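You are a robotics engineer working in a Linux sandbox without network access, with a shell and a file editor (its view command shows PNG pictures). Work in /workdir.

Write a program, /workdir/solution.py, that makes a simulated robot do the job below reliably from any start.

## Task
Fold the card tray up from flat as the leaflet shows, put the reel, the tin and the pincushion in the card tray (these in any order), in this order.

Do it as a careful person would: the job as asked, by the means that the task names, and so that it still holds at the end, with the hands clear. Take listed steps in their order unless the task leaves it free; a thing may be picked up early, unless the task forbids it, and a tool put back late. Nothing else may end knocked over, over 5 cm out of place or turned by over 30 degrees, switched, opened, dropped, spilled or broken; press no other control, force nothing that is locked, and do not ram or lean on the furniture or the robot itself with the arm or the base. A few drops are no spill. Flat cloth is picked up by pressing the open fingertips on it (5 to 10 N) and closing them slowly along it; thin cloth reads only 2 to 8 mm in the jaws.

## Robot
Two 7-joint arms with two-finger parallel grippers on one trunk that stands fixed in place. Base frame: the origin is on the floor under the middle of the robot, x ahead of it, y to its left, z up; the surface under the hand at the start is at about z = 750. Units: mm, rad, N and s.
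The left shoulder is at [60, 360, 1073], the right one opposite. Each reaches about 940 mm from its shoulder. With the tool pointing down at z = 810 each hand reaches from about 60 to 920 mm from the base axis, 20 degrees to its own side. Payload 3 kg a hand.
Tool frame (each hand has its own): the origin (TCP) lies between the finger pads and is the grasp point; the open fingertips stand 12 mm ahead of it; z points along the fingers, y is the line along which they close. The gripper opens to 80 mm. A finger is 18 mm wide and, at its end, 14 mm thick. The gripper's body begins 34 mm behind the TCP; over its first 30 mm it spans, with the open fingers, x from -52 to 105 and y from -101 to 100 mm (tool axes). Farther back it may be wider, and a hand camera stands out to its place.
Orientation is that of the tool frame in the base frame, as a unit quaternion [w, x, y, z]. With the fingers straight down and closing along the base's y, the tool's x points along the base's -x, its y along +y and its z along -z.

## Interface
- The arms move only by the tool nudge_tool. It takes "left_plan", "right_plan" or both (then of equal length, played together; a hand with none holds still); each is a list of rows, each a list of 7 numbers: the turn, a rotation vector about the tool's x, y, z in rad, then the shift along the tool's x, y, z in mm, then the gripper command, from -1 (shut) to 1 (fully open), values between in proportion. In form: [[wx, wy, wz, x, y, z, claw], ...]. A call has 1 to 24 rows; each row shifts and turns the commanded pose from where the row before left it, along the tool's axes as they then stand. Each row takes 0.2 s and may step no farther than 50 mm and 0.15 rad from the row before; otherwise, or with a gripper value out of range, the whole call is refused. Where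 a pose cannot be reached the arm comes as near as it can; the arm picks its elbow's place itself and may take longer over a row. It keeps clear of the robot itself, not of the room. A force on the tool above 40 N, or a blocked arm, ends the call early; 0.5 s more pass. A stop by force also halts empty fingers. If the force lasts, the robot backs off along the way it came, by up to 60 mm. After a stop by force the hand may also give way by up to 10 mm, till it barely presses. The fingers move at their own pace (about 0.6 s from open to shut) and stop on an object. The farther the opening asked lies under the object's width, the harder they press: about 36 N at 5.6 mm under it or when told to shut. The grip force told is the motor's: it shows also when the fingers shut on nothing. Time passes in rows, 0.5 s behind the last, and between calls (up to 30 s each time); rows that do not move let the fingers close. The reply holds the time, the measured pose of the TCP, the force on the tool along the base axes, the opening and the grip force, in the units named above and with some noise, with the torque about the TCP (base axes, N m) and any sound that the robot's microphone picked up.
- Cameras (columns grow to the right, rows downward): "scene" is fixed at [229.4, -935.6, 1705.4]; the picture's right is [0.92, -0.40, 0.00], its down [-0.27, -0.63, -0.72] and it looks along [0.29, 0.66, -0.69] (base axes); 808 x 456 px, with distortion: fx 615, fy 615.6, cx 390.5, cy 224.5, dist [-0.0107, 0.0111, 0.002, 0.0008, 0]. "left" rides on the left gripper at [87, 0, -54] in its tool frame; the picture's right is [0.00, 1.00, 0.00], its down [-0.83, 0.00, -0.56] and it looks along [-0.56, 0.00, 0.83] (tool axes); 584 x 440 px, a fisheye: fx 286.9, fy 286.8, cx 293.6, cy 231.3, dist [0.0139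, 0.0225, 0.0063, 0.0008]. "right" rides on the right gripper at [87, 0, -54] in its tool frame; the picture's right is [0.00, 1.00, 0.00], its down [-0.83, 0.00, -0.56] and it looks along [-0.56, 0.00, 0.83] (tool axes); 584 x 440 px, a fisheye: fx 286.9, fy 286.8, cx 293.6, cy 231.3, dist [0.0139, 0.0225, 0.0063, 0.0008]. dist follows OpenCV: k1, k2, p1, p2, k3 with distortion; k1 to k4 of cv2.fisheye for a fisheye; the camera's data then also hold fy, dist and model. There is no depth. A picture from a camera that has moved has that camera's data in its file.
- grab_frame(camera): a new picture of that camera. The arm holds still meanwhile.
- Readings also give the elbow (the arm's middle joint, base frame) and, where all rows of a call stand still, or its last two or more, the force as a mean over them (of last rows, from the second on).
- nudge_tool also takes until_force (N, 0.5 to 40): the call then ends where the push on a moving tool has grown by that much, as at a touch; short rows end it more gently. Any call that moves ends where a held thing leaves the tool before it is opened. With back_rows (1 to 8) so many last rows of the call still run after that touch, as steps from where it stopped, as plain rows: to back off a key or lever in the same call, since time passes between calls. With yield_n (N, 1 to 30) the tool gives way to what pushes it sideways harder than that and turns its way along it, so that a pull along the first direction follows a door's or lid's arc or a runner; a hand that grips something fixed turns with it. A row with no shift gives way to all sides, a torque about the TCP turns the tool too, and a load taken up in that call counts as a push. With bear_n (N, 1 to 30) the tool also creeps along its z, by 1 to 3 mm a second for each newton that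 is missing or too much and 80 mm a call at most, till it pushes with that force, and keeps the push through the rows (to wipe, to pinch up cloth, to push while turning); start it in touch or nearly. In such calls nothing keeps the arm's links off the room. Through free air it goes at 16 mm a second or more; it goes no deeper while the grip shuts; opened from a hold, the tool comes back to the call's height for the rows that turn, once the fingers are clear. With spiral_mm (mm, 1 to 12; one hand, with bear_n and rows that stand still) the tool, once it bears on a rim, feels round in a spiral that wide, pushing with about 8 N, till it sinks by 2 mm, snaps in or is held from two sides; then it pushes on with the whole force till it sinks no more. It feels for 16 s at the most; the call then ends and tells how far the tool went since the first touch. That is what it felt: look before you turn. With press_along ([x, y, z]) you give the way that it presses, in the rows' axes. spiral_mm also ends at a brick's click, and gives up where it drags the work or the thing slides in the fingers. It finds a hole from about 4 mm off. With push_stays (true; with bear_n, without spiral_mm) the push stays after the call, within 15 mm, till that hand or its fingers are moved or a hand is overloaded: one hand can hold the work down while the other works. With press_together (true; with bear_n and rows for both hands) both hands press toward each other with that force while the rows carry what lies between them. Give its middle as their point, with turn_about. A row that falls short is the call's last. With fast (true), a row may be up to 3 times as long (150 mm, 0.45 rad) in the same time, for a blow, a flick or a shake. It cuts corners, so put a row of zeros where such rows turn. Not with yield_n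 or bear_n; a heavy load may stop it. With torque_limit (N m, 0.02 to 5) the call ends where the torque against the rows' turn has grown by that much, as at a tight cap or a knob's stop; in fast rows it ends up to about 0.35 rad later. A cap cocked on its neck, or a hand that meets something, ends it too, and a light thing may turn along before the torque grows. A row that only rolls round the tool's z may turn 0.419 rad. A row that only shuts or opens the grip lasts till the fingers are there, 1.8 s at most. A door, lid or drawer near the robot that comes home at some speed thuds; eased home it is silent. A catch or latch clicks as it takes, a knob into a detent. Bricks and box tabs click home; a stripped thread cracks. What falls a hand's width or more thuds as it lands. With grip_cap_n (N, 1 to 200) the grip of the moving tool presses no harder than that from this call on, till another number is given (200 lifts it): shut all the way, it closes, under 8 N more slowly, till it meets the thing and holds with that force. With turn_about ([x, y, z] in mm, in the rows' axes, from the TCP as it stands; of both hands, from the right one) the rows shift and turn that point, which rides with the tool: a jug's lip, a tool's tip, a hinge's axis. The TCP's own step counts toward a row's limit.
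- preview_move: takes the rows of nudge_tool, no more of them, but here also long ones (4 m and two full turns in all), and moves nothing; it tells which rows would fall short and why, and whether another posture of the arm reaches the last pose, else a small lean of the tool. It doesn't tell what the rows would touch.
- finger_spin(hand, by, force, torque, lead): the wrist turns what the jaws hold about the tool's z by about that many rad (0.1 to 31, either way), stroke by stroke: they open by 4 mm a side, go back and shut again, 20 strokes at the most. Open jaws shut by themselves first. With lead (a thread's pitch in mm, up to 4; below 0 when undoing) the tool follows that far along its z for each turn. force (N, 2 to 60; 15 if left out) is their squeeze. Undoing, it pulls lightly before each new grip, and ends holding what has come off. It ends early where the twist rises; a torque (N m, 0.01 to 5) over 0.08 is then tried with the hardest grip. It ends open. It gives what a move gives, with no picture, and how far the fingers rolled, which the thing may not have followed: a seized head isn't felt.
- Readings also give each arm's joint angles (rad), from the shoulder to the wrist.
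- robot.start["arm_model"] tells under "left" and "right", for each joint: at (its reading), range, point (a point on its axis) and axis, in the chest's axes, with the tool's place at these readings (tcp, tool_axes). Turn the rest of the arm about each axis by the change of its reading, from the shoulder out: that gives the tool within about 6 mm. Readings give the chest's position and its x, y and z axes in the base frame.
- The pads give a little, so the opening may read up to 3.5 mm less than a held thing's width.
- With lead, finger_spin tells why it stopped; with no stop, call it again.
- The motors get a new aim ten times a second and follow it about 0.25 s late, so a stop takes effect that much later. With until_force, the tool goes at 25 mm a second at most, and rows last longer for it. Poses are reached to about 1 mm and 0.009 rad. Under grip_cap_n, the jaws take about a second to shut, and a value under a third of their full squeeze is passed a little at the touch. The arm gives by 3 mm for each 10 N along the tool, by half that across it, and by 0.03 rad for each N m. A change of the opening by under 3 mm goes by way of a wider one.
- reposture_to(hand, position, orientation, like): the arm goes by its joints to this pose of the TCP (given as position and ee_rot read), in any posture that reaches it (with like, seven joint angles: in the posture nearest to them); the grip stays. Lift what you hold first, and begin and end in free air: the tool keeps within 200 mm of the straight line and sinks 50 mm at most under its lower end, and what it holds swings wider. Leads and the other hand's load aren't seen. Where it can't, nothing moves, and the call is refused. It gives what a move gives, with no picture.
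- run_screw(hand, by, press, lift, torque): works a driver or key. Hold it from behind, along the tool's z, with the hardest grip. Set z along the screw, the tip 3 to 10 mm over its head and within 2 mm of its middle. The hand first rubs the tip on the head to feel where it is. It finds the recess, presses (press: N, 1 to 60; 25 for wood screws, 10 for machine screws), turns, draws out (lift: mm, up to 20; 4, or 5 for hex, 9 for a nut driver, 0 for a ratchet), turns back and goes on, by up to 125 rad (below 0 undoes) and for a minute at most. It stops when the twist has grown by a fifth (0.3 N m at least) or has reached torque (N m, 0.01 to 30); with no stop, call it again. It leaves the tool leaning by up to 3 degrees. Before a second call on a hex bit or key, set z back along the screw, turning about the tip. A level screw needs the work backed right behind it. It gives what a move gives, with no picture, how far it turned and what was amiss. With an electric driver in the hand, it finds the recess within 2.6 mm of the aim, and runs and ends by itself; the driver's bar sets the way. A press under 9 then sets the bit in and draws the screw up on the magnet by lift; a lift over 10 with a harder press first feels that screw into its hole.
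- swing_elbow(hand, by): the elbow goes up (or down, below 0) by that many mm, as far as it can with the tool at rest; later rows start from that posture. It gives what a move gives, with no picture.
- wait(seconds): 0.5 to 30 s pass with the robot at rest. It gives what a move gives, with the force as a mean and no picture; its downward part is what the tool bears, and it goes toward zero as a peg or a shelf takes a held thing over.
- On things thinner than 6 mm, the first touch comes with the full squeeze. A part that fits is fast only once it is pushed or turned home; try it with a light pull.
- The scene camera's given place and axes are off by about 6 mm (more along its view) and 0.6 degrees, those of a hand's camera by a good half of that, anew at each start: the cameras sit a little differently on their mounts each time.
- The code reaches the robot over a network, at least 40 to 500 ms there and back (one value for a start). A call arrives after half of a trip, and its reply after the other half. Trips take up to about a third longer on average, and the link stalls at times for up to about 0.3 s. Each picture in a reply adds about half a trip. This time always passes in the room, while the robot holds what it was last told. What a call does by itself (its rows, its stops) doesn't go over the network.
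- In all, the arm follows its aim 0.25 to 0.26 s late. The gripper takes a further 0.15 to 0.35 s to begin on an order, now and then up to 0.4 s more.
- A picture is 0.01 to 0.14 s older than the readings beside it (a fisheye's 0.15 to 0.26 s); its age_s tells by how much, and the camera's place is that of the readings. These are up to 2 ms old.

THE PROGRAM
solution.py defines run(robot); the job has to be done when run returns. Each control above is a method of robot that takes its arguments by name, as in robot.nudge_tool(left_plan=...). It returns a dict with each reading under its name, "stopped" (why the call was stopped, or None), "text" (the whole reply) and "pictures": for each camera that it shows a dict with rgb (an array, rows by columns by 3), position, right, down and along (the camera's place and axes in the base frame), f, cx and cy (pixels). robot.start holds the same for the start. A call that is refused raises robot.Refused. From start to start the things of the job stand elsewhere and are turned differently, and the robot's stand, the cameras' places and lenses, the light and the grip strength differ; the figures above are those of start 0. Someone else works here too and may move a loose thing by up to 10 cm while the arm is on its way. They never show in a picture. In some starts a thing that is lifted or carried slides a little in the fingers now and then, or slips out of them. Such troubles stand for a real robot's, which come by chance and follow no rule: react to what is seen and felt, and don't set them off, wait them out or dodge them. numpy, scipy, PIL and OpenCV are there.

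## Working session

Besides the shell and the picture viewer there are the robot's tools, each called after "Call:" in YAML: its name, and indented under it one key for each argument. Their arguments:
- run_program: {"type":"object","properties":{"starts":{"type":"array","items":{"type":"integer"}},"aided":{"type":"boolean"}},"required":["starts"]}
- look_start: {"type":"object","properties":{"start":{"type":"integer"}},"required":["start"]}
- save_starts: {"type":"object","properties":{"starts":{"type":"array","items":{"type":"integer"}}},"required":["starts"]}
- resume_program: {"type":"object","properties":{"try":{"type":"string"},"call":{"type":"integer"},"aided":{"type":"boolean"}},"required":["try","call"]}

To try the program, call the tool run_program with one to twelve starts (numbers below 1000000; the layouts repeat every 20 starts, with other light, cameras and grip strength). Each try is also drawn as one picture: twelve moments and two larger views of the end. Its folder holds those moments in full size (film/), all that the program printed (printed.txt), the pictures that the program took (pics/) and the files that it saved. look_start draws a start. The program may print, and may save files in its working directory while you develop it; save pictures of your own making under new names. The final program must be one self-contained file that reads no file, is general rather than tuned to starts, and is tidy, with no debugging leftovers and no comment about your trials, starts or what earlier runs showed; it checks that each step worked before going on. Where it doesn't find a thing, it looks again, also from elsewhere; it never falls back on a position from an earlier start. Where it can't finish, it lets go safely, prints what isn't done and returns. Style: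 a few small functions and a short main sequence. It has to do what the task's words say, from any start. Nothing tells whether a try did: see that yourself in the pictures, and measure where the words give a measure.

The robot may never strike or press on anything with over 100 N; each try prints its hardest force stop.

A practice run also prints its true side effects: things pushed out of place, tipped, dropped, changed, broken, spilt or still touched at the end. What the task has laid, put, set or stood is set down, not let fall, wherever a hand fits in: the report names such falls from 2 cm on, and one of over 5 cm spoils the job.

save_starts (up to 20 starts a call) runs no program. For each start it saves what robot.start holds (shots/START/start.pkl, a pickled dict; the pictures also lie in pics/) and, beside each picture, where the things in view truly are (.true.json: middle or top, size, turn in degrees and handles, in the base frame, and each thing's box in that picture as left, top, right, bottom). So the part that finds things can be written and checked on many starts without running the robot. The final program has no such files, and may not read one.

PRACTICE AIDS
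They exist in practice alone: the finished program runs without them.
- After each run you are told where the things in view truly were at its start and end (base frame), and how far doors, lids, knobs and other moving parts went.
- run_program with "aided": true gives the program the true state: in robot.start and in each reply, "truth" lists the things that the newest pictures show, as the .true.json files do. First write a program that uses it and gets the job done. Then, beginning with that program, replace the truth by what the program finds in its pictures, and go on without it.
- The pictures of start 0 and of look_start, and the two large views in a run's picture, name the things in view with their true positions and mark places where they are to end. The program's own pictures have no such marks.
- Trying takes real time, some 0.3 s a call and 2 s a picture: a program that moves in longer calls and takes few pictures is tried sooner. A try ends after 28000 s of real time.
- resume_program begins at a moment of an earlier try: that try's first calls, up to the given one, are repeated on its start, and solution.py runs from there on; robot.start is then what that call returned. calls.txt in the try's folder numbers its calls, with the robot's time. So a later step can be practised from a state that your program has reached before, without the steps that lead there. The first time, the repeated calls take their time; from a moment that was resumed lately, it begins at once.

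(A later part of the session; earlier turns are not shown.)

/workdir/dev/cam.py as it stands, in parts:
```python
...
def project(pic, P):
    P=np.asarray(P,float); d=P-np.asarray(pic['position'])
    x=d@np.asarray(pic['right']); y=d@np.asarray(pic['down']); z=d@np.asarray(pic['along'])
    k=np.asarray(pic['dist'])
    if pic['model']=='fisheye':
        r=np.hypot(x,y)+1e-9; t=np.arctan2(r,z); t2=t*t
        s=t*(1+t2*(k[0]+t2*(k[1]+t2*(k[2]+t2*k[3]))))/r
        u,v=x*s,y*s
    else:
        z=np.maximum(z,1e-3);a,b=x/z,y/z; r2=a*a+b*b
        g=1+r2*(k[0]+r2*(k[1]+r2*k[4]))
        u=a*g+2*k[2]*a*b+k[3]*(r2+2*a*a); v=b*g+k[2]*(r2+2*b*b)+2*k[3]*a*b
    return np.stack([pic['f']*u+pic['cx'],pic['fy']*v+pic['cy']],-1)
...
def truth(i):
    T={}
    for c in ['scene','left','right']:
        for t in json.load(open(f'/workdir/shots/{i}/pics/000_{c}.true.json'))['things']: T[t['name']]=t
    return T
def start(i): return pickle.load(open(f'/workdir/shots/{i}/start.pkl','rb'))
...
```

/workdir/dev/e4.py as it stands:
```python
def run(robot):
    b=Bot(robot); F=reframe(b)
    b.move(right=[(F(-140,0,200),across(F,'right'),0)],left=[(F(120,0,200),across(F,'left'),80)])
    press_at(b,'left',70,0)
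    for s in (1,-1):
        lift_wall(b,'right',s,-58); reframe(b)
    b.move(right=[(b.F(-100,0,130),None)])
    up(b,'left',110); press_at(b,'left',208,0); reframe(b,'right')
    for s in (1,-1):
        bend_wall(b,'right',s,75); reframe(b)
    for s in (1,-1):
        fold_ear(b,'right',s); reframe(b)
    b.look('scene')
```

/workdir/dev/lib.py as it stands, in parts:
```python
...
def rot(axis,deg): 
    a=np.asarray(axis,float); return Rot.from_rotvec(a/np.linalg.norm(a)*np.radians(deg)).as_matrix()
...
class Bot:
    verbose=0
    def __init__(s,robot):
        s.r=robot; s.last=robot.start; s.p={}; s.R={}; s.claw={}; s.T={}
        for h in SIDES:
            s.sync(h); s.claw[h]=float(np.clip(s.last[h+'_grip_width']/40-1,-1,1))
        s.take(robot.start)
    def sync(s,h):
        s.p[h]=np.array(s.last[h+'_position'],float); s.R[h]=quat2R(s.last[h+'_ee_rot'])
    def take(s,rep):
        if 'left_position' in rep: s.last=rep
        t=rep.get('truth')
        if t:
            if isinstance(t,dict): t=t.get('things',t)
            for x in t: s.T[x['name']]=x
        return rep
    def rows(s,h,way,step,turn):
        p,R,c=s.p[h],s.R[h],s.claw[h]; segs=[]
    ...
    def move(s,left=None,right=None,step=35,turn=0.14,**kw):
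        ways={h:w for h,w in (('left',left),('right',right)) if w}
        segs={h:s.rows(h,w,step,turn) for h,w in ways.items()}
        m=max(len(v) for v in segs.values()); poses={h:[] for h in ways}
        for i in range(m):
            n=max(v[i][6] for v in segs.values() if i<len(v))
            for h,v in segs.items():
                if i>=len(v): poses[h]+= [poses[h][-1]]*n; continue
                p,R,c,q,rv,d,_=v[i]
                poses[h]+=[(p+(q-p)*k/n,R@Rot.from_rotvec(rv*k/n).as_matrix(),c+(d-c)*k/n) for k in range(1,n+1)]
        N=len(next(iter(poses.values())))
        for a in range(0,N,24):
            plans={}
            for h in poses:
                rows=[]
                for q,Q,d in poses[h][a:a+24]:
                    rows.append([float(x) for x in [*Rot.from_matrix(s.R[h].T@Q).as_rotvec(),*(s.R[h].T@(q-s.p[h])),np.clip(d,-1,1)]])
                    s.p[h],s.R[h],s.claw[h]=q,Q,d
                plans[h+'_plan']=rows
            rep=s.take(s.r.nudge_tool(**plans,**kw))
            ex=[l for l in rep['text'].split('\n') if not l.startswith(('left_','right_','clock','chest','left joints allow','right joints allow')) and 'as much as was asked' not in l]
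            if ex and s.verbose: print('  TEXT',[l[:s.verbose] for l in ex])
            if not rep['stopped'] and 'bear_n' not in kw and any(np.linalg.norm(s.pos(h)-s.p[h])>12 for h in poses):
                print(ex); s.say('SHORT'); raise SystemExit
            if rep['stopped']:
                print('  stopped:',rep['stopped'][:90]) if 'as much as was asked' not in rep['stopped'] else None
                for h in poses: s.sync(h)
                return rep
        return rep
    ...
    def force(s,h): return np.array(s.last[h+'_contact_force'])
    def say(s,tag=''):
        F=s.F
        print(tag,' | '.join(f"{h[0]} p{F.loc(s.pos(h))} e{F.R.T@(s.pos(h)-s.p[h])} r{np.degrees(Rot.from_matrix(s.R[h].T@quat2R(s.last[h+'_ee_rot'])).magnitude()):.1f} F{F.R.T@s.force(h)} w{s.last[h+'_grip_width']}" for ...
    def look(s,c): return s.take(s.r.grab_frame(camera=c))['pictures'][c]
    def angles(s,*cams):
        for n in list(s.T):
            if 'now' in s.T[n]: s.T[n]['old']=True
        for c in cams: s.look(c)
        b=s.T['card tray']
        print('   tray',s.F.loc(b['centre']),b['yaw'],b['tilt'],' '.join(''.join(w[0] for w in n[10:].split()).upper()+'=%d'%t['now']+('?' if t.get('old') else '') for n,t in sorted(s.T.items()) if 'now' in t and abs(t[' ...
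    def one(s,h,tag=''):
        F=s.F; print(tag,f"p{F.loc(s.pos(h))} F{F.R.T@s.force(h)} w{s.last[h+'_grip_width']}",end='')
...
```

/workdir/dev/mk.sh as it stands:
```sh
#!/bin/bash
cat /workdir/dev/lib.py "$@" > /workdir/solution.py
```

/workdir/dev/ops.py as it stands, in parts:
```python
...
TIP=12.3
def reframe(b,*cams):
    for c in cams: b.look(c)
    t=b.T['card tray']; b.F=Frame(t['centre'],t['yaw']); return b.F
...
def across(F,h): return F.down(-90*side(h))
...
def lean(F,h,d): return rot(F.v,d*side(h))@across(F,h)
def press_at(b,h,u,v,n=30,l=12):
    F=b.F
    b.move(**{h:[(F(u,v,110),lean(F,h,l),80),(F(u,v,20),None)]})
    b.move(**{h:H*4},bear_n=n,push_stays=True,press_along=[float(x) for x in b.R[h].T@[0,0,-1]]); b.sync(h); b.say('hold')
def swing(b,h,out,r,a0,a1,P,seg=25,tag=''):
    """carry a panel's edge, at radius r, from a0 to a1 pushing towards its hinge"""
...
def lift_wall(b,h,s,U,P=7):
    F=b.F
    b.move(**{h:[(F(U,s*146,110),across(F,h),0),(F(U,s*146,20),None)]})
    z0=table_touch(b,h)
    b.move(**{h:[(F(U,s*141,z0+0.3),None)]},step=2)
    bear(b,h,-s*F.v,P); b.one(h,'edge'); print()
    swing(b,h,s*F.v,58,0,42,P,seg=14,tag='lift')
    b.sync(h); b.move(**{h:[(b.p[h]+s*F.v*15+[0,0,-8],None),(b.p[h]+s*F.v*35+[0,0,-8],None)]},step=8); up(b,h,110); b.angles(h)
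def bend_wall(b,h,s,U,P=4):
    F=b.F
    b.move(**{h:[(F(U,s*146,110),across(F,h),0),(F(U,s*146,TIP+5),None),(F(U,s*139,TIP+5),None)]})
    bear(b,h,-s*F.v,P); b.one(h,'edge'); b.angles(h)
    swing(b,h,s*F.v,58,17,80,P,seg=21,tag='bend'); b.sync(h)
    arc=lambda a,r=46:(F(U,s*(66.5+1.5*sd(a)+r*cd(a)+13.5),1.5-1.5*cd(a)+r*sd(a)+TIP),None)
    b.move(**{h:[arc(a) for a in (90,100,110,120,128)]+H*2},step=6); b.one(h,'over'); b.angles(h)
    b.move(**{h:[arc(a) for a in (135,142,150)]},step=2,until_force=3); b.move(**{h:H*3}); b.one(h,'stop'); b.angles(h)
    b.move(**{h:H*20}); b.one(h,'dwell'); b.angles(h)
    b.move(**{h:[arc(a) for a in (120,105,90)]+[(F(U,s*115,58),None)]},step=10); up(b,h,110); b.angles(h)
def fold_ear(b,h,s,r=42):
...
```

Call:
run_program:
  starts: [0]
  aided: true

```text
start 0: the program ran to its end; ended at 47 s after 31 calls; force stops 0; side effects: none; picture: runs/012_start0/film.png
truly, at the start (base frame, mm): card tray middle [562.0, -28.0, 751.0], turned 78.0 degrees; reel middle [585.0, -404.0, 774.0], turned -109.0 degrees; card tray inside top [558.0, -28.0, 753.0], turned 78.0 degrees; tin middle [502.0, -370.0, 764.0], turned 116.0 degrees; pincushion middle [598.0, 286.0, 767.0], turned 129.0 degrees; card tray left inner wall middle [521.0, -226.0, 751.0], turned to 0.0 degrees (shut 90.0, open 0.0); card tray right wall top middle [597.0, 138.0, 751.0], turned to 0.0 degrees (shut 90.0, open 0.0); card tray right inner wall middle [603.0, 169.0, 751.0], turned to 0.0 degrees (shut 90.0, open 0.0); card tray right outer wall middle [590.0, 106.0, 751.0], turned to 0.0 degrees (shut 90.0, open 0.0); card tray right back ear middle [497.0, 123.0, 751.0], turned to 0.0 degrees (shut 90.0, open 0.0); card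 tray left wall top middle [528.0, -195.0, 751.0], turned to 0.0 degrees (shut 90.0, open 0.0); card tray left outer wall middle [534.0, -163.0, 751.0], turned to 0.0 degrees (shut 90.0, open 0.0); card tray left front ear middle [627.0, -179.0, 751.0], turned to 0.0 degrees (shut 90.0, open 0.0); card tray right front ear middle [682.0, 84.0, 751.0], turned to 0.0 degrees (shut 90.0, open 0.0); card tray left back ear middle [443.0, -141.0, 751.0], turned to 0.0 degrees (shut 90.0, open 0.0); card tray back wall middle [468.0, -9.0, 751.0], turned to 0.0 degrees (shut 90.0, open 0.0)
truly, at the end (base frame, mm): card tray middle [564.0, -30.0, 751.0], turned 78.0 degrees; reel middle [585.0, -404.0, 774.0], turned -109.0 degrees; card tray inside top [560.0, -29.0, 753.0], turned 78.0 degrees; tin middle [502.0, -370.0, 764.0], turned 116.0 degrees; pincushion middle [598.0, 286.0, 767.0], turned 129.0 degrees; card tray right outer wall middle [593.0, 105.0, 752.0], turned to 0.1 degrees (shut 90.0, open 0.0); card tray right wall top middle [600.0, 136.0, 752.0], turned to -0.0 degrees (shut 90.0, open 0.0); card tray left outer wall middle [535.0, -164.0, 752.0], turned to 0.0 degrees (shut 90.0, open 0.0); card tray right front ear middle [683.0, 82.0, 759.0], turned to 0.0 degrees (shut 90.0, open 0.0); card tray right back ear middle [500.0, 122.0, 752.0], turned to 0.0 degrees (shut 90.0, open 0.0); card tray front wall middle [656.0, -50.0, 760.0], turned to 16.7 degrees (shut 90.0, open 0.0); card tray left wall top middle [528.0, -196.0, 752.0], turned to 0.0 degrees (shut 90.0, open 0.0); card tray back wall middle [470.0, -10.0, 752.0], turned to 0.0 degrees (shut 90.0, open 0.0); card tray left front ear middle [627.0, -181.0, 759.0], turned to -0.0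 degrees (shut 90.0, open 0.0); card tray right inner wall middle [606.0, 167.0, 752.0], turned to -0.0 degrees (shut 90.0, open 0.0); card tray left back ear middle [444.0, -142.0, 752.0], turned to 0.1 degrees (shut 90.0, open 0.0)
truly, parts that move: card tray left inner wall turns from 90 (shut) to 0 (open) degrees: 0 at the start, 0 to 0 on the way, 0 at the end; card tray right wall top turns from 90 (shut) to 0 (open) degrees: 0 at the start, 0 to 0 on the way, -0 at the end; card tray right inner wall turns from 90 (shut) to 0 (open) degrees: 0 at the start, 0 to 0 on the way, -0 at the end; card tray right outer wall turns from 90 (shut) to 0 (open) degrees: 0 at the start, 0 to 0.1 on the way, 0.1 at the end; card tray right back ear turns from 90 (shut) to 0 (open) degrees: 0 at the start, 0 to 0 on the way, 0 at the end; card tray left wall top turns from 90 (shut) to 0 (open) degrees: 0 at the start, 0 to 0 on the way, 0 at the end; card tray left outer wall turns from 90 (shut) to 0 (open) degrees: 0 at the start, 0 to 0 on the way, 0 at the end; card tray left front ear turns from 90 (shut) to 0 (open) degrees: 0 at the start, 0 to 0 on the way, -0 at the end
hold l p[70.5 -1.9 16.2] e[0. 0. 0.] r0.0 F[ 2.5  8.2 28.9] w80.2 | r p[-139.9   -0.2  200. ] e[ 0.1 -0.2  0. ] r0.3 F[0.6 0.1 0.5] w0.0
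edge p[-57.5 134.9  13.1] F[-0.9  4.9  0.1] w0.0
lift14 p[-58.5 131.2  25.1] F[-1.8  6.8 -3.2] w0.0   tray [-0.1 -4.1  1. ] 79.0 0 BW=11
lift28 p[-57.4 114.4  37. ] F[-0.3  0.8 -0.2] w0.0   tray [ 0.1 -5.1  1. ] 79.0 0 
lift42 p[-57.6  93.4  39.9] F[ 0.2 -0.6 -0.1] w0.0   tray [-0.9 -5.3  1. ] 79.0 0 
   tray [-0.9 -5.3  1. ] 79.0 0 
edge p[ -58.6 -136.2   13.5] F[-0.5 -4.5 -0.6] w0.0
lift14 p[ -60.2 -132.7   26. ] F[-1.  -6.  -3.1] w0.0   tray [-0.4  2.   1. ] 78.0 0 FW=12
lift28 p[ -60.1 -127.2   39.8] F[-2.7 -7.5 -2. ] w0.0   tray [-0.6  2.9  1. ] 78.0 0 FW=26
lift42 p[ -60.4 -118.6   51.5] F[-4.4 -8.4  1. ] w0.0   tray [-0.6  2.9  1. ] 78.0 0 FW=41
   tray [-0.6  2.9  1. ] 78.0 0 FW=16
[]
SHORT l p[71.3  3.5 92.9] e[  0.3   5.8 -17.1] r0.4 F[-0.5 -0.2 -0.4] w80.2 | r p[-98.6   0.2 131.1] e[1.4 0.2 1.1] r0.2 F[ 0.2 -0.3  0. ] w0.0
```

```bash
cd /workdir; head -c 4200 $(ls -d runs/* | tail -1)/printed.txt
```

```text
hold l p[70.5 -1.9 16.2] e[0. 0. 0.] r0.0 F[ 2.5  8.2 28.9] w80.2 | r p[-139.9   -0.2  200. ] e[ 0.1 -0.2  0. ] r0.3 F[0.6 0.1 0.5] w0.0
edge p[-57.5 134.9  13.1] F[-0.9  4.9  0.1] w0.0
lift14 p[-58.5 131.2  25.1] F[-1.8  6.8 -3.2] w0.0   tray [-0.1 -4.1  1. ] 79.0 0 BW=11
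lift28 p[-57.4 114.4  37. ] F[-0.3  0.8 -0.2] w0.0   tray [ 0.1 -5.1  1. ] 79.0 0 
lift42 p[-57.6  93.4  39.9] F[ 0.2 -0.6 -0.1] w0.0   tray [-0.9 -5.3  1. ] 79.0 0 
   tray [-0.9 -5.3  1. ] 79.0 0 
edge p[ -58.6 -136.2   13.5] F[-0.5 -4.5 -0.6] w0.0
lift14 p[ -60.2 -132.7   26. ] F[-1.  -6.  -3.1] w0.0   tray [-0.4  2.   1. ] 78.0 0 FW=12
lift28 p[ -60.1 -127.2   39.8] F[-2.7 -7.5 -2. ] w0.0   tray [-0.6  2.9  1. ] 78.0 0 FW=26
lift42 p[ -60.4 -118.6   51.5] F[-4.4 -8.4  1. ] w0.0   tray [-0.6  2.9  1. ] 78.0 0 FW=41
   tray [-0.6  2.9  1. ] 78.0 0 FW=16
[]
SHORT l p[71.3  3.5 92.9] e[  0.3   5.8 -17.1] r0.4 F[-0.5 -0.2 -0.4] w80.2 | r p[-98.6   0.2 131.1] e[1.4 0.2 1.1] r0.2 F[ 0.2 -0.3  0. ] w0.0
```

```bash
cd /workdir; python3 - <<'E'
s=open('dev/lib.py').read()
s=s.replace("verbose=0","verbose=160")
s=s.replace("""            if not rep['stopped'] and 'bear_n' not in kw and any(np.linalg.norm(s.pos(h)-s.p[h])>12 for h in poses):
                print(ex); s.say('SHORT'); raise SystemExit
""","""            if any('short' in l for l in ex): s.say('SHORT'); raise SystemExit
""")
s=s.replace("""        return rep
    def pos(s,h)""","""        for h in poses:
            if 'bear_n' not in kw and np.linalg.norm(s.force(h))<2.2 and np.linalg.norm(s.pos(h)-s.p[h])>2.8: s.p[h]=s.pos(h)
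        return rep
    def pos(s,h)""")
open('dev/lib.py','w').write(s)
s=open('dev/ops.py').read()
s=s.replace("swing(b,h,s*F.v,58,0,42,P,seg=14,tag='lift')","swing(b,h,s*F.v,58,0,36,P,seg=18,tag='lift')").replace("58,17,80,P,seg=21","58,14,80,P,seg=22").replace("U,P=7)","U,P=12)").replace("U,P=4)","U,P=5)").replace("n=30,l=12","n=30,l=14")
s=s.replace("z0+0.3","z0").replace("TIP+5","TIP+3")
open('dev/ops.py','w').write(s)
s=open('dev/e4.py').read()
s=s.replace("s,-58)","s,-38)").replace("s,75)","s,90)")
open('dev/e4.py','w').write(s)
E
dev/mk.sh dev/ops.py dev/e4.py
```

```text
(no output)
```

Call:
run_program:
  starts: [0]
  aided: true

```text
start 0: the program ran to its end; ended at 15 s after 8 calls; force stops 1, the hardest at 40 N; side effects: kit tray is still touched; kit tray back is still touched; picture: runs/013_start0/film.png
truly, at the start (base frame, mm): card tray middle [562.0, -28.0, 751.0], turned 78.0 degrees; reel middle [585.0, -404.0, 774.0], turned -109.0 degrees; card tray inside top [558.0, -28.0, 753.0], turned 78.0 degrees; tin middle [502.0, -370.0, 764.0], turned 116.0 degrees; pincushion middle [598.0, 286.0, 767.0], turned 129.0 degrees; card tray left inner wall middle [521.0, -226.0, 751.0], turned to 0.0 degrees (shut 90.0, open 0.0); card tray right wall top middle [597.0, 138.0, 751.0], turned to 0.0 degrees (shut 90.0, open 0.0); card tray right inner wall middle [603.0, 169.0, 751.0], turned to 0.0 degrees (shut 90.0, open 0.0); card tray right outer wall middle [590.0, 106.0, 751.0], turned to 0.0 degrees (shut 90.0, open 0.0); card tray right back ear middle [497.0, 123.0, 751.0], turned to 0.0 degrees (shut 90.0, open 0.0); card tray left wall top middle [528.0, -195.0, 751.0], turned to 0.0 degrees (shut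 90.0, open 0.0); card tray left outer wall middle [534.0, -163.0, 751.0], turned to 0.0 degrees (shut 90.0, open 0.0); card tray left front ear middle [627.0, -179.0, 751.0], turned to 0.0 degrees (shut 90.0, open 0.0); card tray right front ear middle [682.0, 84.0, 751.0], turned to 0.0 degrees (shut 90.0, open 0.0); card tray left back ear middle [443.0, -141.0, 751.0], turned to 0.0 degrees (shut 90.0, open 0.0); card tray back wall middle [468.0, -9.0, 751.0], turned to 0.0 degrees (shut 90.0, open 0.0)
truly, at the end (base frame, mm): card tray middle [581.0, -31.0, 751.0], turned 80.0 degrees; reel middle [585.0, -404.0, 774.0], turned -109.0 degrees; card tray inside top [577.0, -30.0, 753.0], turned 80.0 degrees; tin middle [502.0, -370.0, 764.0], turned 116.0 degrees; pincushion middle [598.0, 286.0, 767.0], turned 129.0 degrees; card tray back wall middle [487.0, -14.0, 751.0], turned to 0.0 degrees (shut 90.0, open 0.0); card tray right outer wall middle [606.0, 104.0, 751.0], turned to 0.0 degrees (shut 90.0, open 0.0); card tray right wall top middle [611.0, 136.0, 752.0], turned to -0.0 degrees (shut 90.0, open 0.0); card tray right back ear middle [512.0, 118.0, 752.0], turned to 0.0 degrees (shut 90.0, open 0.0); card tray left back ear middle [465.0, -147.0, 751.0], turned to 0.0 degrees (shut 90.0, open 0.0); card tray right front ear middle [698.0, 85.0, 752.0], turned to 0.0 degrees (shut 90.0, open 0.0); card tray front wall middle [675.0, -48.0, 752.0], turned to 0.0 degrees (shut 90.0, open 0.0); card tray right inner wall middle [617.0, 168.0, 752.0], turned to -0.0 degrees (shut 90.0, open 0.0); card tray left outer wall middle [557.0, -166.0, 751.0], turned to 0.0 degrees (shut 90.0, open 0.0); card tray left wall top middle [551.0, -198.0,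 751.0], turned to -0.0 degrees (shut 90.0, open 0.0); card tray left inner wall middle [546.0, -229.0, 751.0], turned to -0.0 degrees (shut 90.0, open 0.0)
truly, parts that move: card tray left inner wall turns from 90 (shut) to 0 (open) degrees: 0 at the start, 0 to 0 on the way, -0 at the end; card tray right wall top turns from 90 (shut) to 0 (open) degrees: 0 at the start, 0 to 0 on the way, -0 at the end; card tray right inner wall turns from 90 (shut) to 0 (open) degrees: 0 at the start, 0 to 0 on the way, -0 at the end; card tray right outer wall turns from 90 (shut) to 0 (open) degrees: 0 at the start, 0 to 0 on the way, 0 at the end; card tray right back ear turns from 90 (shut) to 0 (open) degrees: 0 at the start, 0 to 0 on the way, 0 at the end; card tray left wall top turns from 90 (shut) to 0 (open) degrees: 0 at the start, 0 to 0 on the way, -0 at the end; card tray left outer wall turns from 90 (shut) to 0 (open) degrees: 0 at the start, 0 to 0 on the way, 0 at the end; card tray left front ear turns from 90 (shut) to 0 (open) degrees: 0 at the start, 0 to 0 on the way, 0 at the end
  TEXT ['stops so far: 1, the hardest at 40 N', 'stopped in row 4 (left hand): the force on the tool passed its limit at 40 N (the readings are from after the stop); the commanded pose is now the measured one']
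  stopped: stopped in row 4 (left hand): the force on the tool passed its limit at 40 N (the readings
hold l p[70.2 -2.6 16.9] e[0. 0. 0.] r0.0 F[0.3 0.6 3.4] w80.2 | r p[-139.9   -1.   199.4] e[ 0.1 -1.  -0.6] r0.3 F[0.6 0.1 0.5] w0.0
  TEXT ['stops so far: 1, the hardest at 40 N']
  TEXT ['stops so far: 1, the hardest at 40 N']
  TEXT ['stops so far: 1, the hardest at 40 N']
  TEXT ['stops so far: 1, the hardest at 40 N']
edge p[-37.4 120.5  12.9] F[ 0.3  0.6 -0.7] w0.0
  TEXT ["right hand out of reach, approached as far as the arm can: row 1 (row 1: the arm would meet the robot's body; short by 1.0 mm and 0.0 rad)", 'stops so far: 1, the hardest at 40 N']
SHORT l p[70.1 -2.8 16.9] e[-0.1 -0.2  0. ] r0.0 F[-0.1  0.3  0. ] w80.2 | r p[-36.8 117.5  15.3] e[  0.5  -0.1 -15.5] r0.3 F[-1.  -0.1 -0.3] w0.0
```

```bash
cd /workdir; f=$(ls -d runs/* | tail -1)/printed.txt; n=$(wc -c <$f); head -c $(( n>2800 ? n-2800 : 0 )) $f
```

```text
(no output)
```

```bash
cd /workdir; ls runs/013_start0/film; python3 -c "
import cv2,glob,numpy as np
a=cv2.imread(sorted(glob.glob('runs/013_start0/film/*'))[-1]); b=cv2.imread('shots/15/pics/000_scene.png')
cv2.imwrite('pics/v.png',np.hstack([cv2.resize(a,(808,456)),b]))"
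```

```text
00_0s.png
01_0s.png
02_5s.png
03_5s.png
04_5s.png
05_5s.png
06_10s.png
07_10s.png
08_10s.png
09_10s.png
10_15s.png
11_15s.png
```

View /workdir/pics/v.png

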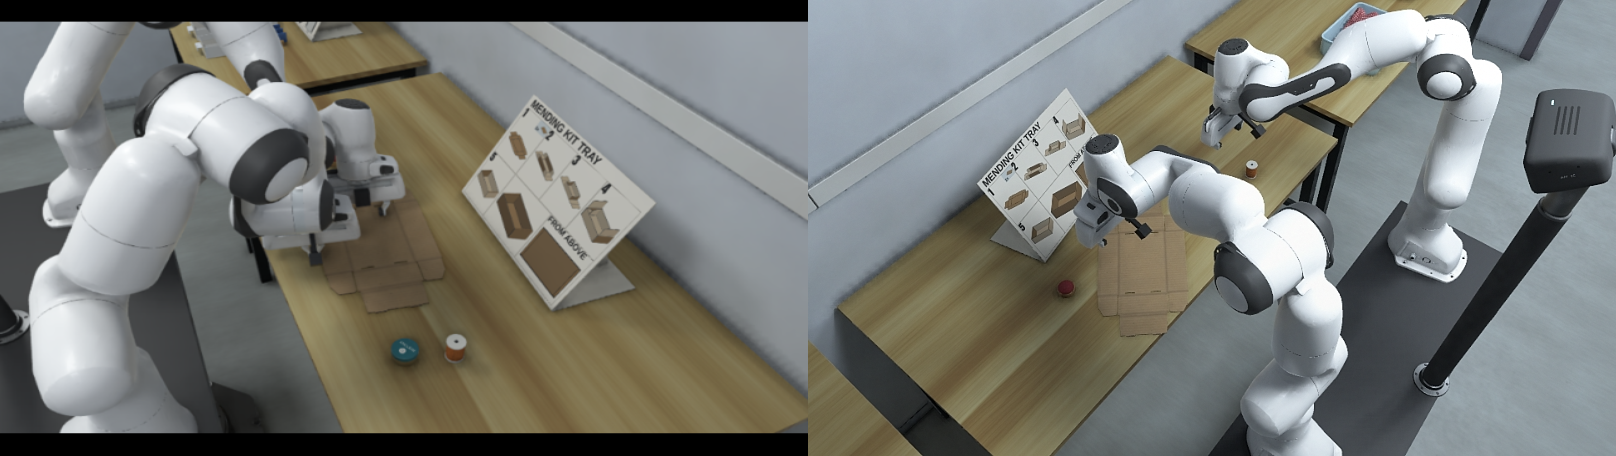

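```bash
cd /workdir; python3 - <<'E'
s=open('dev/lib.py').read()
s=s.replace("('left_','right_','clock',","('stops so far','left_','right_','clock',")
open('dev/lib.py','w').write(s)
s=open('dev/ops.py').read()
s=s.replace("n=30,l=14","n=24,l=8")
s+='''
def pry(b,h,s,U,A=32,G=13,N=20):
    F=b.F; R0=rot(F.u,-s*1.0)@across(F,h)
    b.move(**{h:[(F(U,s*90,110),R0,80),(F(U,s*90,19),None)]})
    b.move(**{h:H*4},bear_n=N,push_stays=True); b.one(h,'down'); print()
    b.move(**{h:[(None,None,55)]+H*3},grip_cap_n=G); b.one(h,'shut'); print(b.last[h+'_finger_force'],end=''); b.angles(h)
    p0=b.p[h].copy(); w0=b.last[h+'_grip_width']
    def pose(a):
        w=w0-a*0.2
        off=lambda w:s*F.v*(w/2+13.5)+np.array([0,0,TIP])
        Q=rot(F.u,s*a); return (p0-off(w0)+Q@off(w),Q@R0)
    for a0 in np.linspace(0,A,4)[:-1]:
        b.move(**{h:[pose(a) for a in np.linspace(a0,a0+A/3,5)[1:]]+H*2}); b.one(h,'pry'); b.angles(h)
    b.move(**{h:[pose(a) for a in np.linspace(A,12,5)[1:]]}); b.one(h,'back'); b.angles(h)
    b.move(**{h:[(None,None,80)]+H*2},grip_cap_n=200);b.one(h,'open'); b.angles(h)
    b.move(**{h:[(b.p[h]+[0,0,25]+s*F.v*3,None),(F(U,s*95,110),across(F,h))]}); b.angles(h)
'''
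open('dev/ops.py','w').write(s)
E
cat > dev/e4.py <<'E'
def run(robot):
    b=Bot(robot); F=reframe(b)
    b.move(right=[(F(-100,0,200),across(F,'right'),80)],left=[(F(260,0,200),across(F,'left'),80)])
    for s in (1,-1):
        pry(b,'right',s,-20); reframe(b)
    press_at(b,'left',208,0); reframe(b,'right')
    for s in (1,-1):
        bend_wall(b,'right',s,60); reframe(b)
    for s in (1,-1):
        fold_ear(b,'right',s); reframe(b)
    b.look('scene')
E
dev/mk.sh dev/ops.py dev/e4.py; cat > dev/head.sh <<'E'
#!/bin/bash
f=$(ls -d /workdir/runs/* | tail -1)/printed.txt; n=$(wc -c <$f); head -c $(( n>2900 ? n-2900 : 0 )) $f
E
chmod +x dev/head.sh
```

```text
(no output)
```

Call:
run_program:
  starts: [0]
  aided: true

```text
start 0: the program ran to its end; ended at 61 s after 44 calls; force stops 2, the hardest at 40 N; side effects: kit tray back is still touched; kit tray right inner is still touched; picture: runs/014_start0/film.png
truly, at the start (base frame, mm): card tray middle [562.0, -28.0, 751.0], turned 78.0 degrees; reel middle [585.0, -404.0, 774.0], turned -109.0 degrees; card tray inside top [558.0, -28.0, 753.0], turned 78.0 degrees; tin middle [502.0, -370.0, 764.0], turned 116.0 degrees; pincushion middle [598.0, 286.0, 767.0], turned 129.0 degrees; card tray left inner wall middle [521.0, -226.0, 751.0], turned to 0.0 degrees (shut 90.0, open 0.0); card tray right wall top middle [597.0, 138.0, 751.0], turned to 0.0 degrees (shut 90.0, open 0.0); card tray right inner wall middle [603.0, 169.0, 751.0], turned to 0.0 degrees (shut 90.0, open 0.0); card tray right outer wall middle [590.0, 106.0, 751.0], turned to 0.0 degrees (shut 90.0, open 0.0); card tray right back ear middle [497.0, 123.0, 751.0], turned to 0.0 degrees (shut 90.0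, open 0.0); card tray left wall top middle [528.0, -195.0, 751.0], turned to 0.0 degrees (shut 90.0, open 0.0); card tray left outer wall middle [534.0, -163.0, 751.0], turned to 0.0 degrees (shut 90.0, open 0.0); card tray left front ear middle [627.0, -179.0, 751.0], turned to 0.0 degrees (shut 90.0, open 0.0); card tray right front ear middle [682.0, 84.0, 751.0], turned to 0.0 degrees (shut 90.0, open 0.0); card tray left back ear middle [443.0, -141.0, 751.0], turned to 0.0 degrees (shut 90.0, open 0.0); card tray back wall middle [468.0, -9.0, 751.0], turned to 0.0 degrees (shut 90.0, open 0.0)
truly, at the end (base frame, mm): card tray middle [601.0, -19.0, 797.0], turned 86.0 degrees; reel middle [585.0, -404.0, 774.0], turned -109.0 degrees; card tray inside top [597.0, -19.0, 798.0], turned 86.0 degrees; tin middle [502.0, -370.0, 764.0], turned 116.0 degrees; pincushion middle [598.0, 286.0, 767.0], turned 129.0 degrees; card tray right inner wall middle [613.0, 176.0, 751.0], turned to 7.3 degrees (shut 90.0, open 0.0); card tray right wall top middle [611.0, 144.0, 752.0], turned to 7.0 degrees (shut 90.0, open 0.0); card tray right outer wall middle [609.0, 113.0, 759.0], turned to 1.8 degrees (shut 90.0, open 0.0); card tray back wall middle [505.0, -12.0, 800.0], turned to 7.8 degrees (shut 90.0, open 0.0); card tray right back ear middle [515.0, 117.0, 763.0], turned to 0.2 degrees (shut 90.0, open 0.0); card tray right front ear middle [703.0, 104.0, 760.0], turned to 1.1 degrees (shut 90.0, open 0.0); card tray left back ear middle [499.0, -142.0, 838.0], turned to 0.0 degrees (shut 90.0, open 0.0); card tray front wall middle [696.0, -25.0, 797.0], turned to 0.3 degrees (shut 90.0, open 0.0); card tray left outer wall middle [592.0, -151.0, 835.0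], turned to 0.1 degrees (shut 90.0, open 0.0); card tray left wall top middle [590.0, -182.0, 844.0], turned to -0.0 degrees (shut 90.0, open 0.0); card tray left inner wall middle [589.0, -213.0, 853.0], turned to -0.0 degrees (shut 90.0, open 0.0)
truly, parts that move: card tray left inner wall turns from 90 (shut) to 0 (open) degrees: 0 at the start, 0 to 0 on the way, -0 at the end; card tray right wall top turns from 90 (shut) to 0 (open) degrees: 0 at the start, -0.1 to 7 on the way, 7 at the end; card tray right inner wall turns from 90 (shut) to 0 (open) degrees: 0 at the start, 0 to 7.7 on the way, 7.3 at the end; card tray right outer wall turns from 90 (shut) to 0 (open) degrees: 0 at the start, -3.7 to 1.8 on the way, 1.8 at the end; card tray right back ear turns from 90 (shut) to 0 (open) degrees: 0 at the start, 0 to 0.2 on the way, 0.2 at the end; card tray left wall top turns from 90 (shut) to 0 (open) degrees: 0 at the start, 0 to 0 on the way, -0 at the end; card tray left outer wall turns from 90 (shut) to 0 (open) degrees: 0 at the start, 0 to 0.2 on the way, 0.1 at the end; card tray left front ear turns from 90 (shut) to 0 (open) degrees: 0 at the start, 0 to 0.2 on the way, 0.2 at the end
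down p[-20.7  87.7  13.8] F[-4.7  5.1 19.8] w79.5
shut p[-20.1  87.6  13.7] F[-3.7  5.1 18.1] w73.610.4   tray [0. 0. 1.] 78.0 0 
pry p[-19.6  81.   20.1] F[ 1.1 -3.  10.4] w57.8   tray [0. 0. 1.] 78.0 0 BW=0
  TEXT ['stopped in row 5 (right hand): the force on the tool passed its limit at 40 N (the readings are from after the stop); the commanded pose is now the measured one']
  stopped: stopped in row 5 (right hand): the force on the tool passed its limit at 40 N (the reading
pry p[-19.2  77.2  27.5] F[-0.   1.6  4. ] w59.2   tray [ 0.4 -2.   1. ] 78.0 0 BW=0
pry p[-21.5  71.7  45. ] F[ 0.8 -0.5 -0.5] w54.8   tray [ 1.2 -0.8  1. ] 78.0 0 BW=0
back p[-21.2  82.6  31. ] F[ 1.   0.3 -0.1] w54.8   tray [ 1.2 -0.8  1. ] 78.0 0 BW=0
open p[-21.3  82.7  30.9] F[0.4 0.4 0. ] w79.8   tray [ 1.2 -0.8  1. ] 78.0 0 BW=0
   tray [ 1.2 -0.8  1. ] 78.0 0 BW=0
down p[-21.8 -87.9  13.7] F[-4.6  5.5 18.2] w79.7
shut p[-21.6 -90.   13.8] F[-2.6 -0.9 18.1] w72.910.6   tray [ 0.4 -2.   1. ] 78.0 0 BW=0
  TEXT ['stopped in row 4 (right hand): the force on the tool passed its limit at 40 N (the readings are from after the stop); the commanded pose is now the measured one']
  stopped: stopped in row 4 (right hand): the force on the tool passed its limit at 40 N (the reading
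pry p[-21.7 -88.5  16.8] F[-0.  -0.8  2.4] w65.6   tray [-0.2  1.   1. ] 78.0 0 BW=0
pry p[-22.4 -78.6  34.3] F[-0.2  0.1 -0.2] w54.9   tray [0.6 2.2 1. ] 78.0 0 BW=0
pry p[-23.2 -71.   39.6] F[ 0.6 -0.2 -0.4] w54.9   tray [0.6 2.2 1. ] 78.0 0 BW=0
back p[-21.6 -83.3  27.1] F[-0.4  0.1 -0.4] w54.9   tray [0.6 2.2 1. ] 78.0 0 BW=0
open p[-21.4 -83.3  27.2] F[-0.4  0.   0.2] w79.8   tray [0.6 2.2 1. ] 78.0 0 BW=0
   tray [0.6 2.2 1. ] 78.0 0 BW=0
hold l p[207.3   2.   15.7] e[0. 0. 0.] r0.0 F[ 0.4 11.7 25.9] w80.2 | r p[-21.1 -95.9 110.5] e[-0.6  1.3  0.5] r0.4 F[-0.1  0.5  0. ] w79.8
edge p[ 60.  134.6  14.3] F[-0.7  3.4  0.2] w0.1   tray [-0.4 -3.1  2. ] 78.0 0 
bend36 p[ 59.4 127.2  32.8] F[-2.8  6.8 -1.9] w0.1   tray [  2.5 -11.7  19. ] 80.0 4 BW=6 RIW=4 ROW=-3 RWT=3
bend58 p[ 58.7 111.3  48.3] F[-4.5  8.7 -0.2] w0.1   tray [ 11.8 -31.2  42. ] 85.0 13 BW=8 RIW=7 ROW=-1 RWT=7
  TEXT ["right hand out of reach, approached as far as the arm can: row 2 (row 2: the arm would meet the robot's body; short by 1.0 mm and 0.0 rad)"]
SHORT l p[207.9  -4.   16.1] e[ 0.6 -6.   0.4] r0.7 F[ 0.8 -6.3 22.5] w79.1 | r p[ 59.3 105.9  50.2] e[-0.8 17.5 -7.2] r0.5 F[-4.9  8.  -0.3] w0.1
```

```bash
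/workdir/dev/head.sh
```

```text
(no output)
```

```bash
cd /workdir; cat > dev/top.py <<'E'
import sys; sys.path.insert(0,'/workdir/dev')
from cam import *
tiles=[]
for i in range(20):
    s=start(i); T=truth(i); res=3.2
    xs=np.arange(1100,200,-res); ys=np.arange(620,-620,-res)
    Y,X=np.meshgrid(ys,xs); P=np.stack([X,Y,np.full_like(X,750)],-1)
    out=np.zeros(X.shape+(3,),np.uint8); best=np.full(X.shape,1e9)
    for c in ('left','right'):
        pic=s['pictures'][c]; uv=project(pic,P).astype(np.float32)
        ok=(uv[...,0]>2)&(uv[...,0]<582)&(uv[...,1]>2)&(uv[...,1]<385)
        d=np.linalg.norm(P-pic['position'],axis=-1)
        m=ok&(d<best); best[m]=d[m]
        out[m]=cv2.remap(pic['rgb'],uv[...,0],uv[...,1],cv2.INTER_LINEAR)[m]
    out=np.ascontiguousarray(out[...,::-1])
    for x in range(300,1100,100): cv2.line(out,(0,int((1100-x)/res)),(12 if x%200 else 25,int((1100-x)/res)),(0,0,255),1)
    cv2.line(out,(int(620/res),0),(int(620/res),12),(0,0,255),1)
    cv2.putText(out,str(i),(30,20),0,0.7,(0,255,255),2); tiles.append(out)
cv2.imwrite('/workdir/pics/v.png',np.vstack([np.hstack(tiles[r*5:r*5+5]) for r in range(4)]))
E
python3 dev/top.py
```

```text
(no output)
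```

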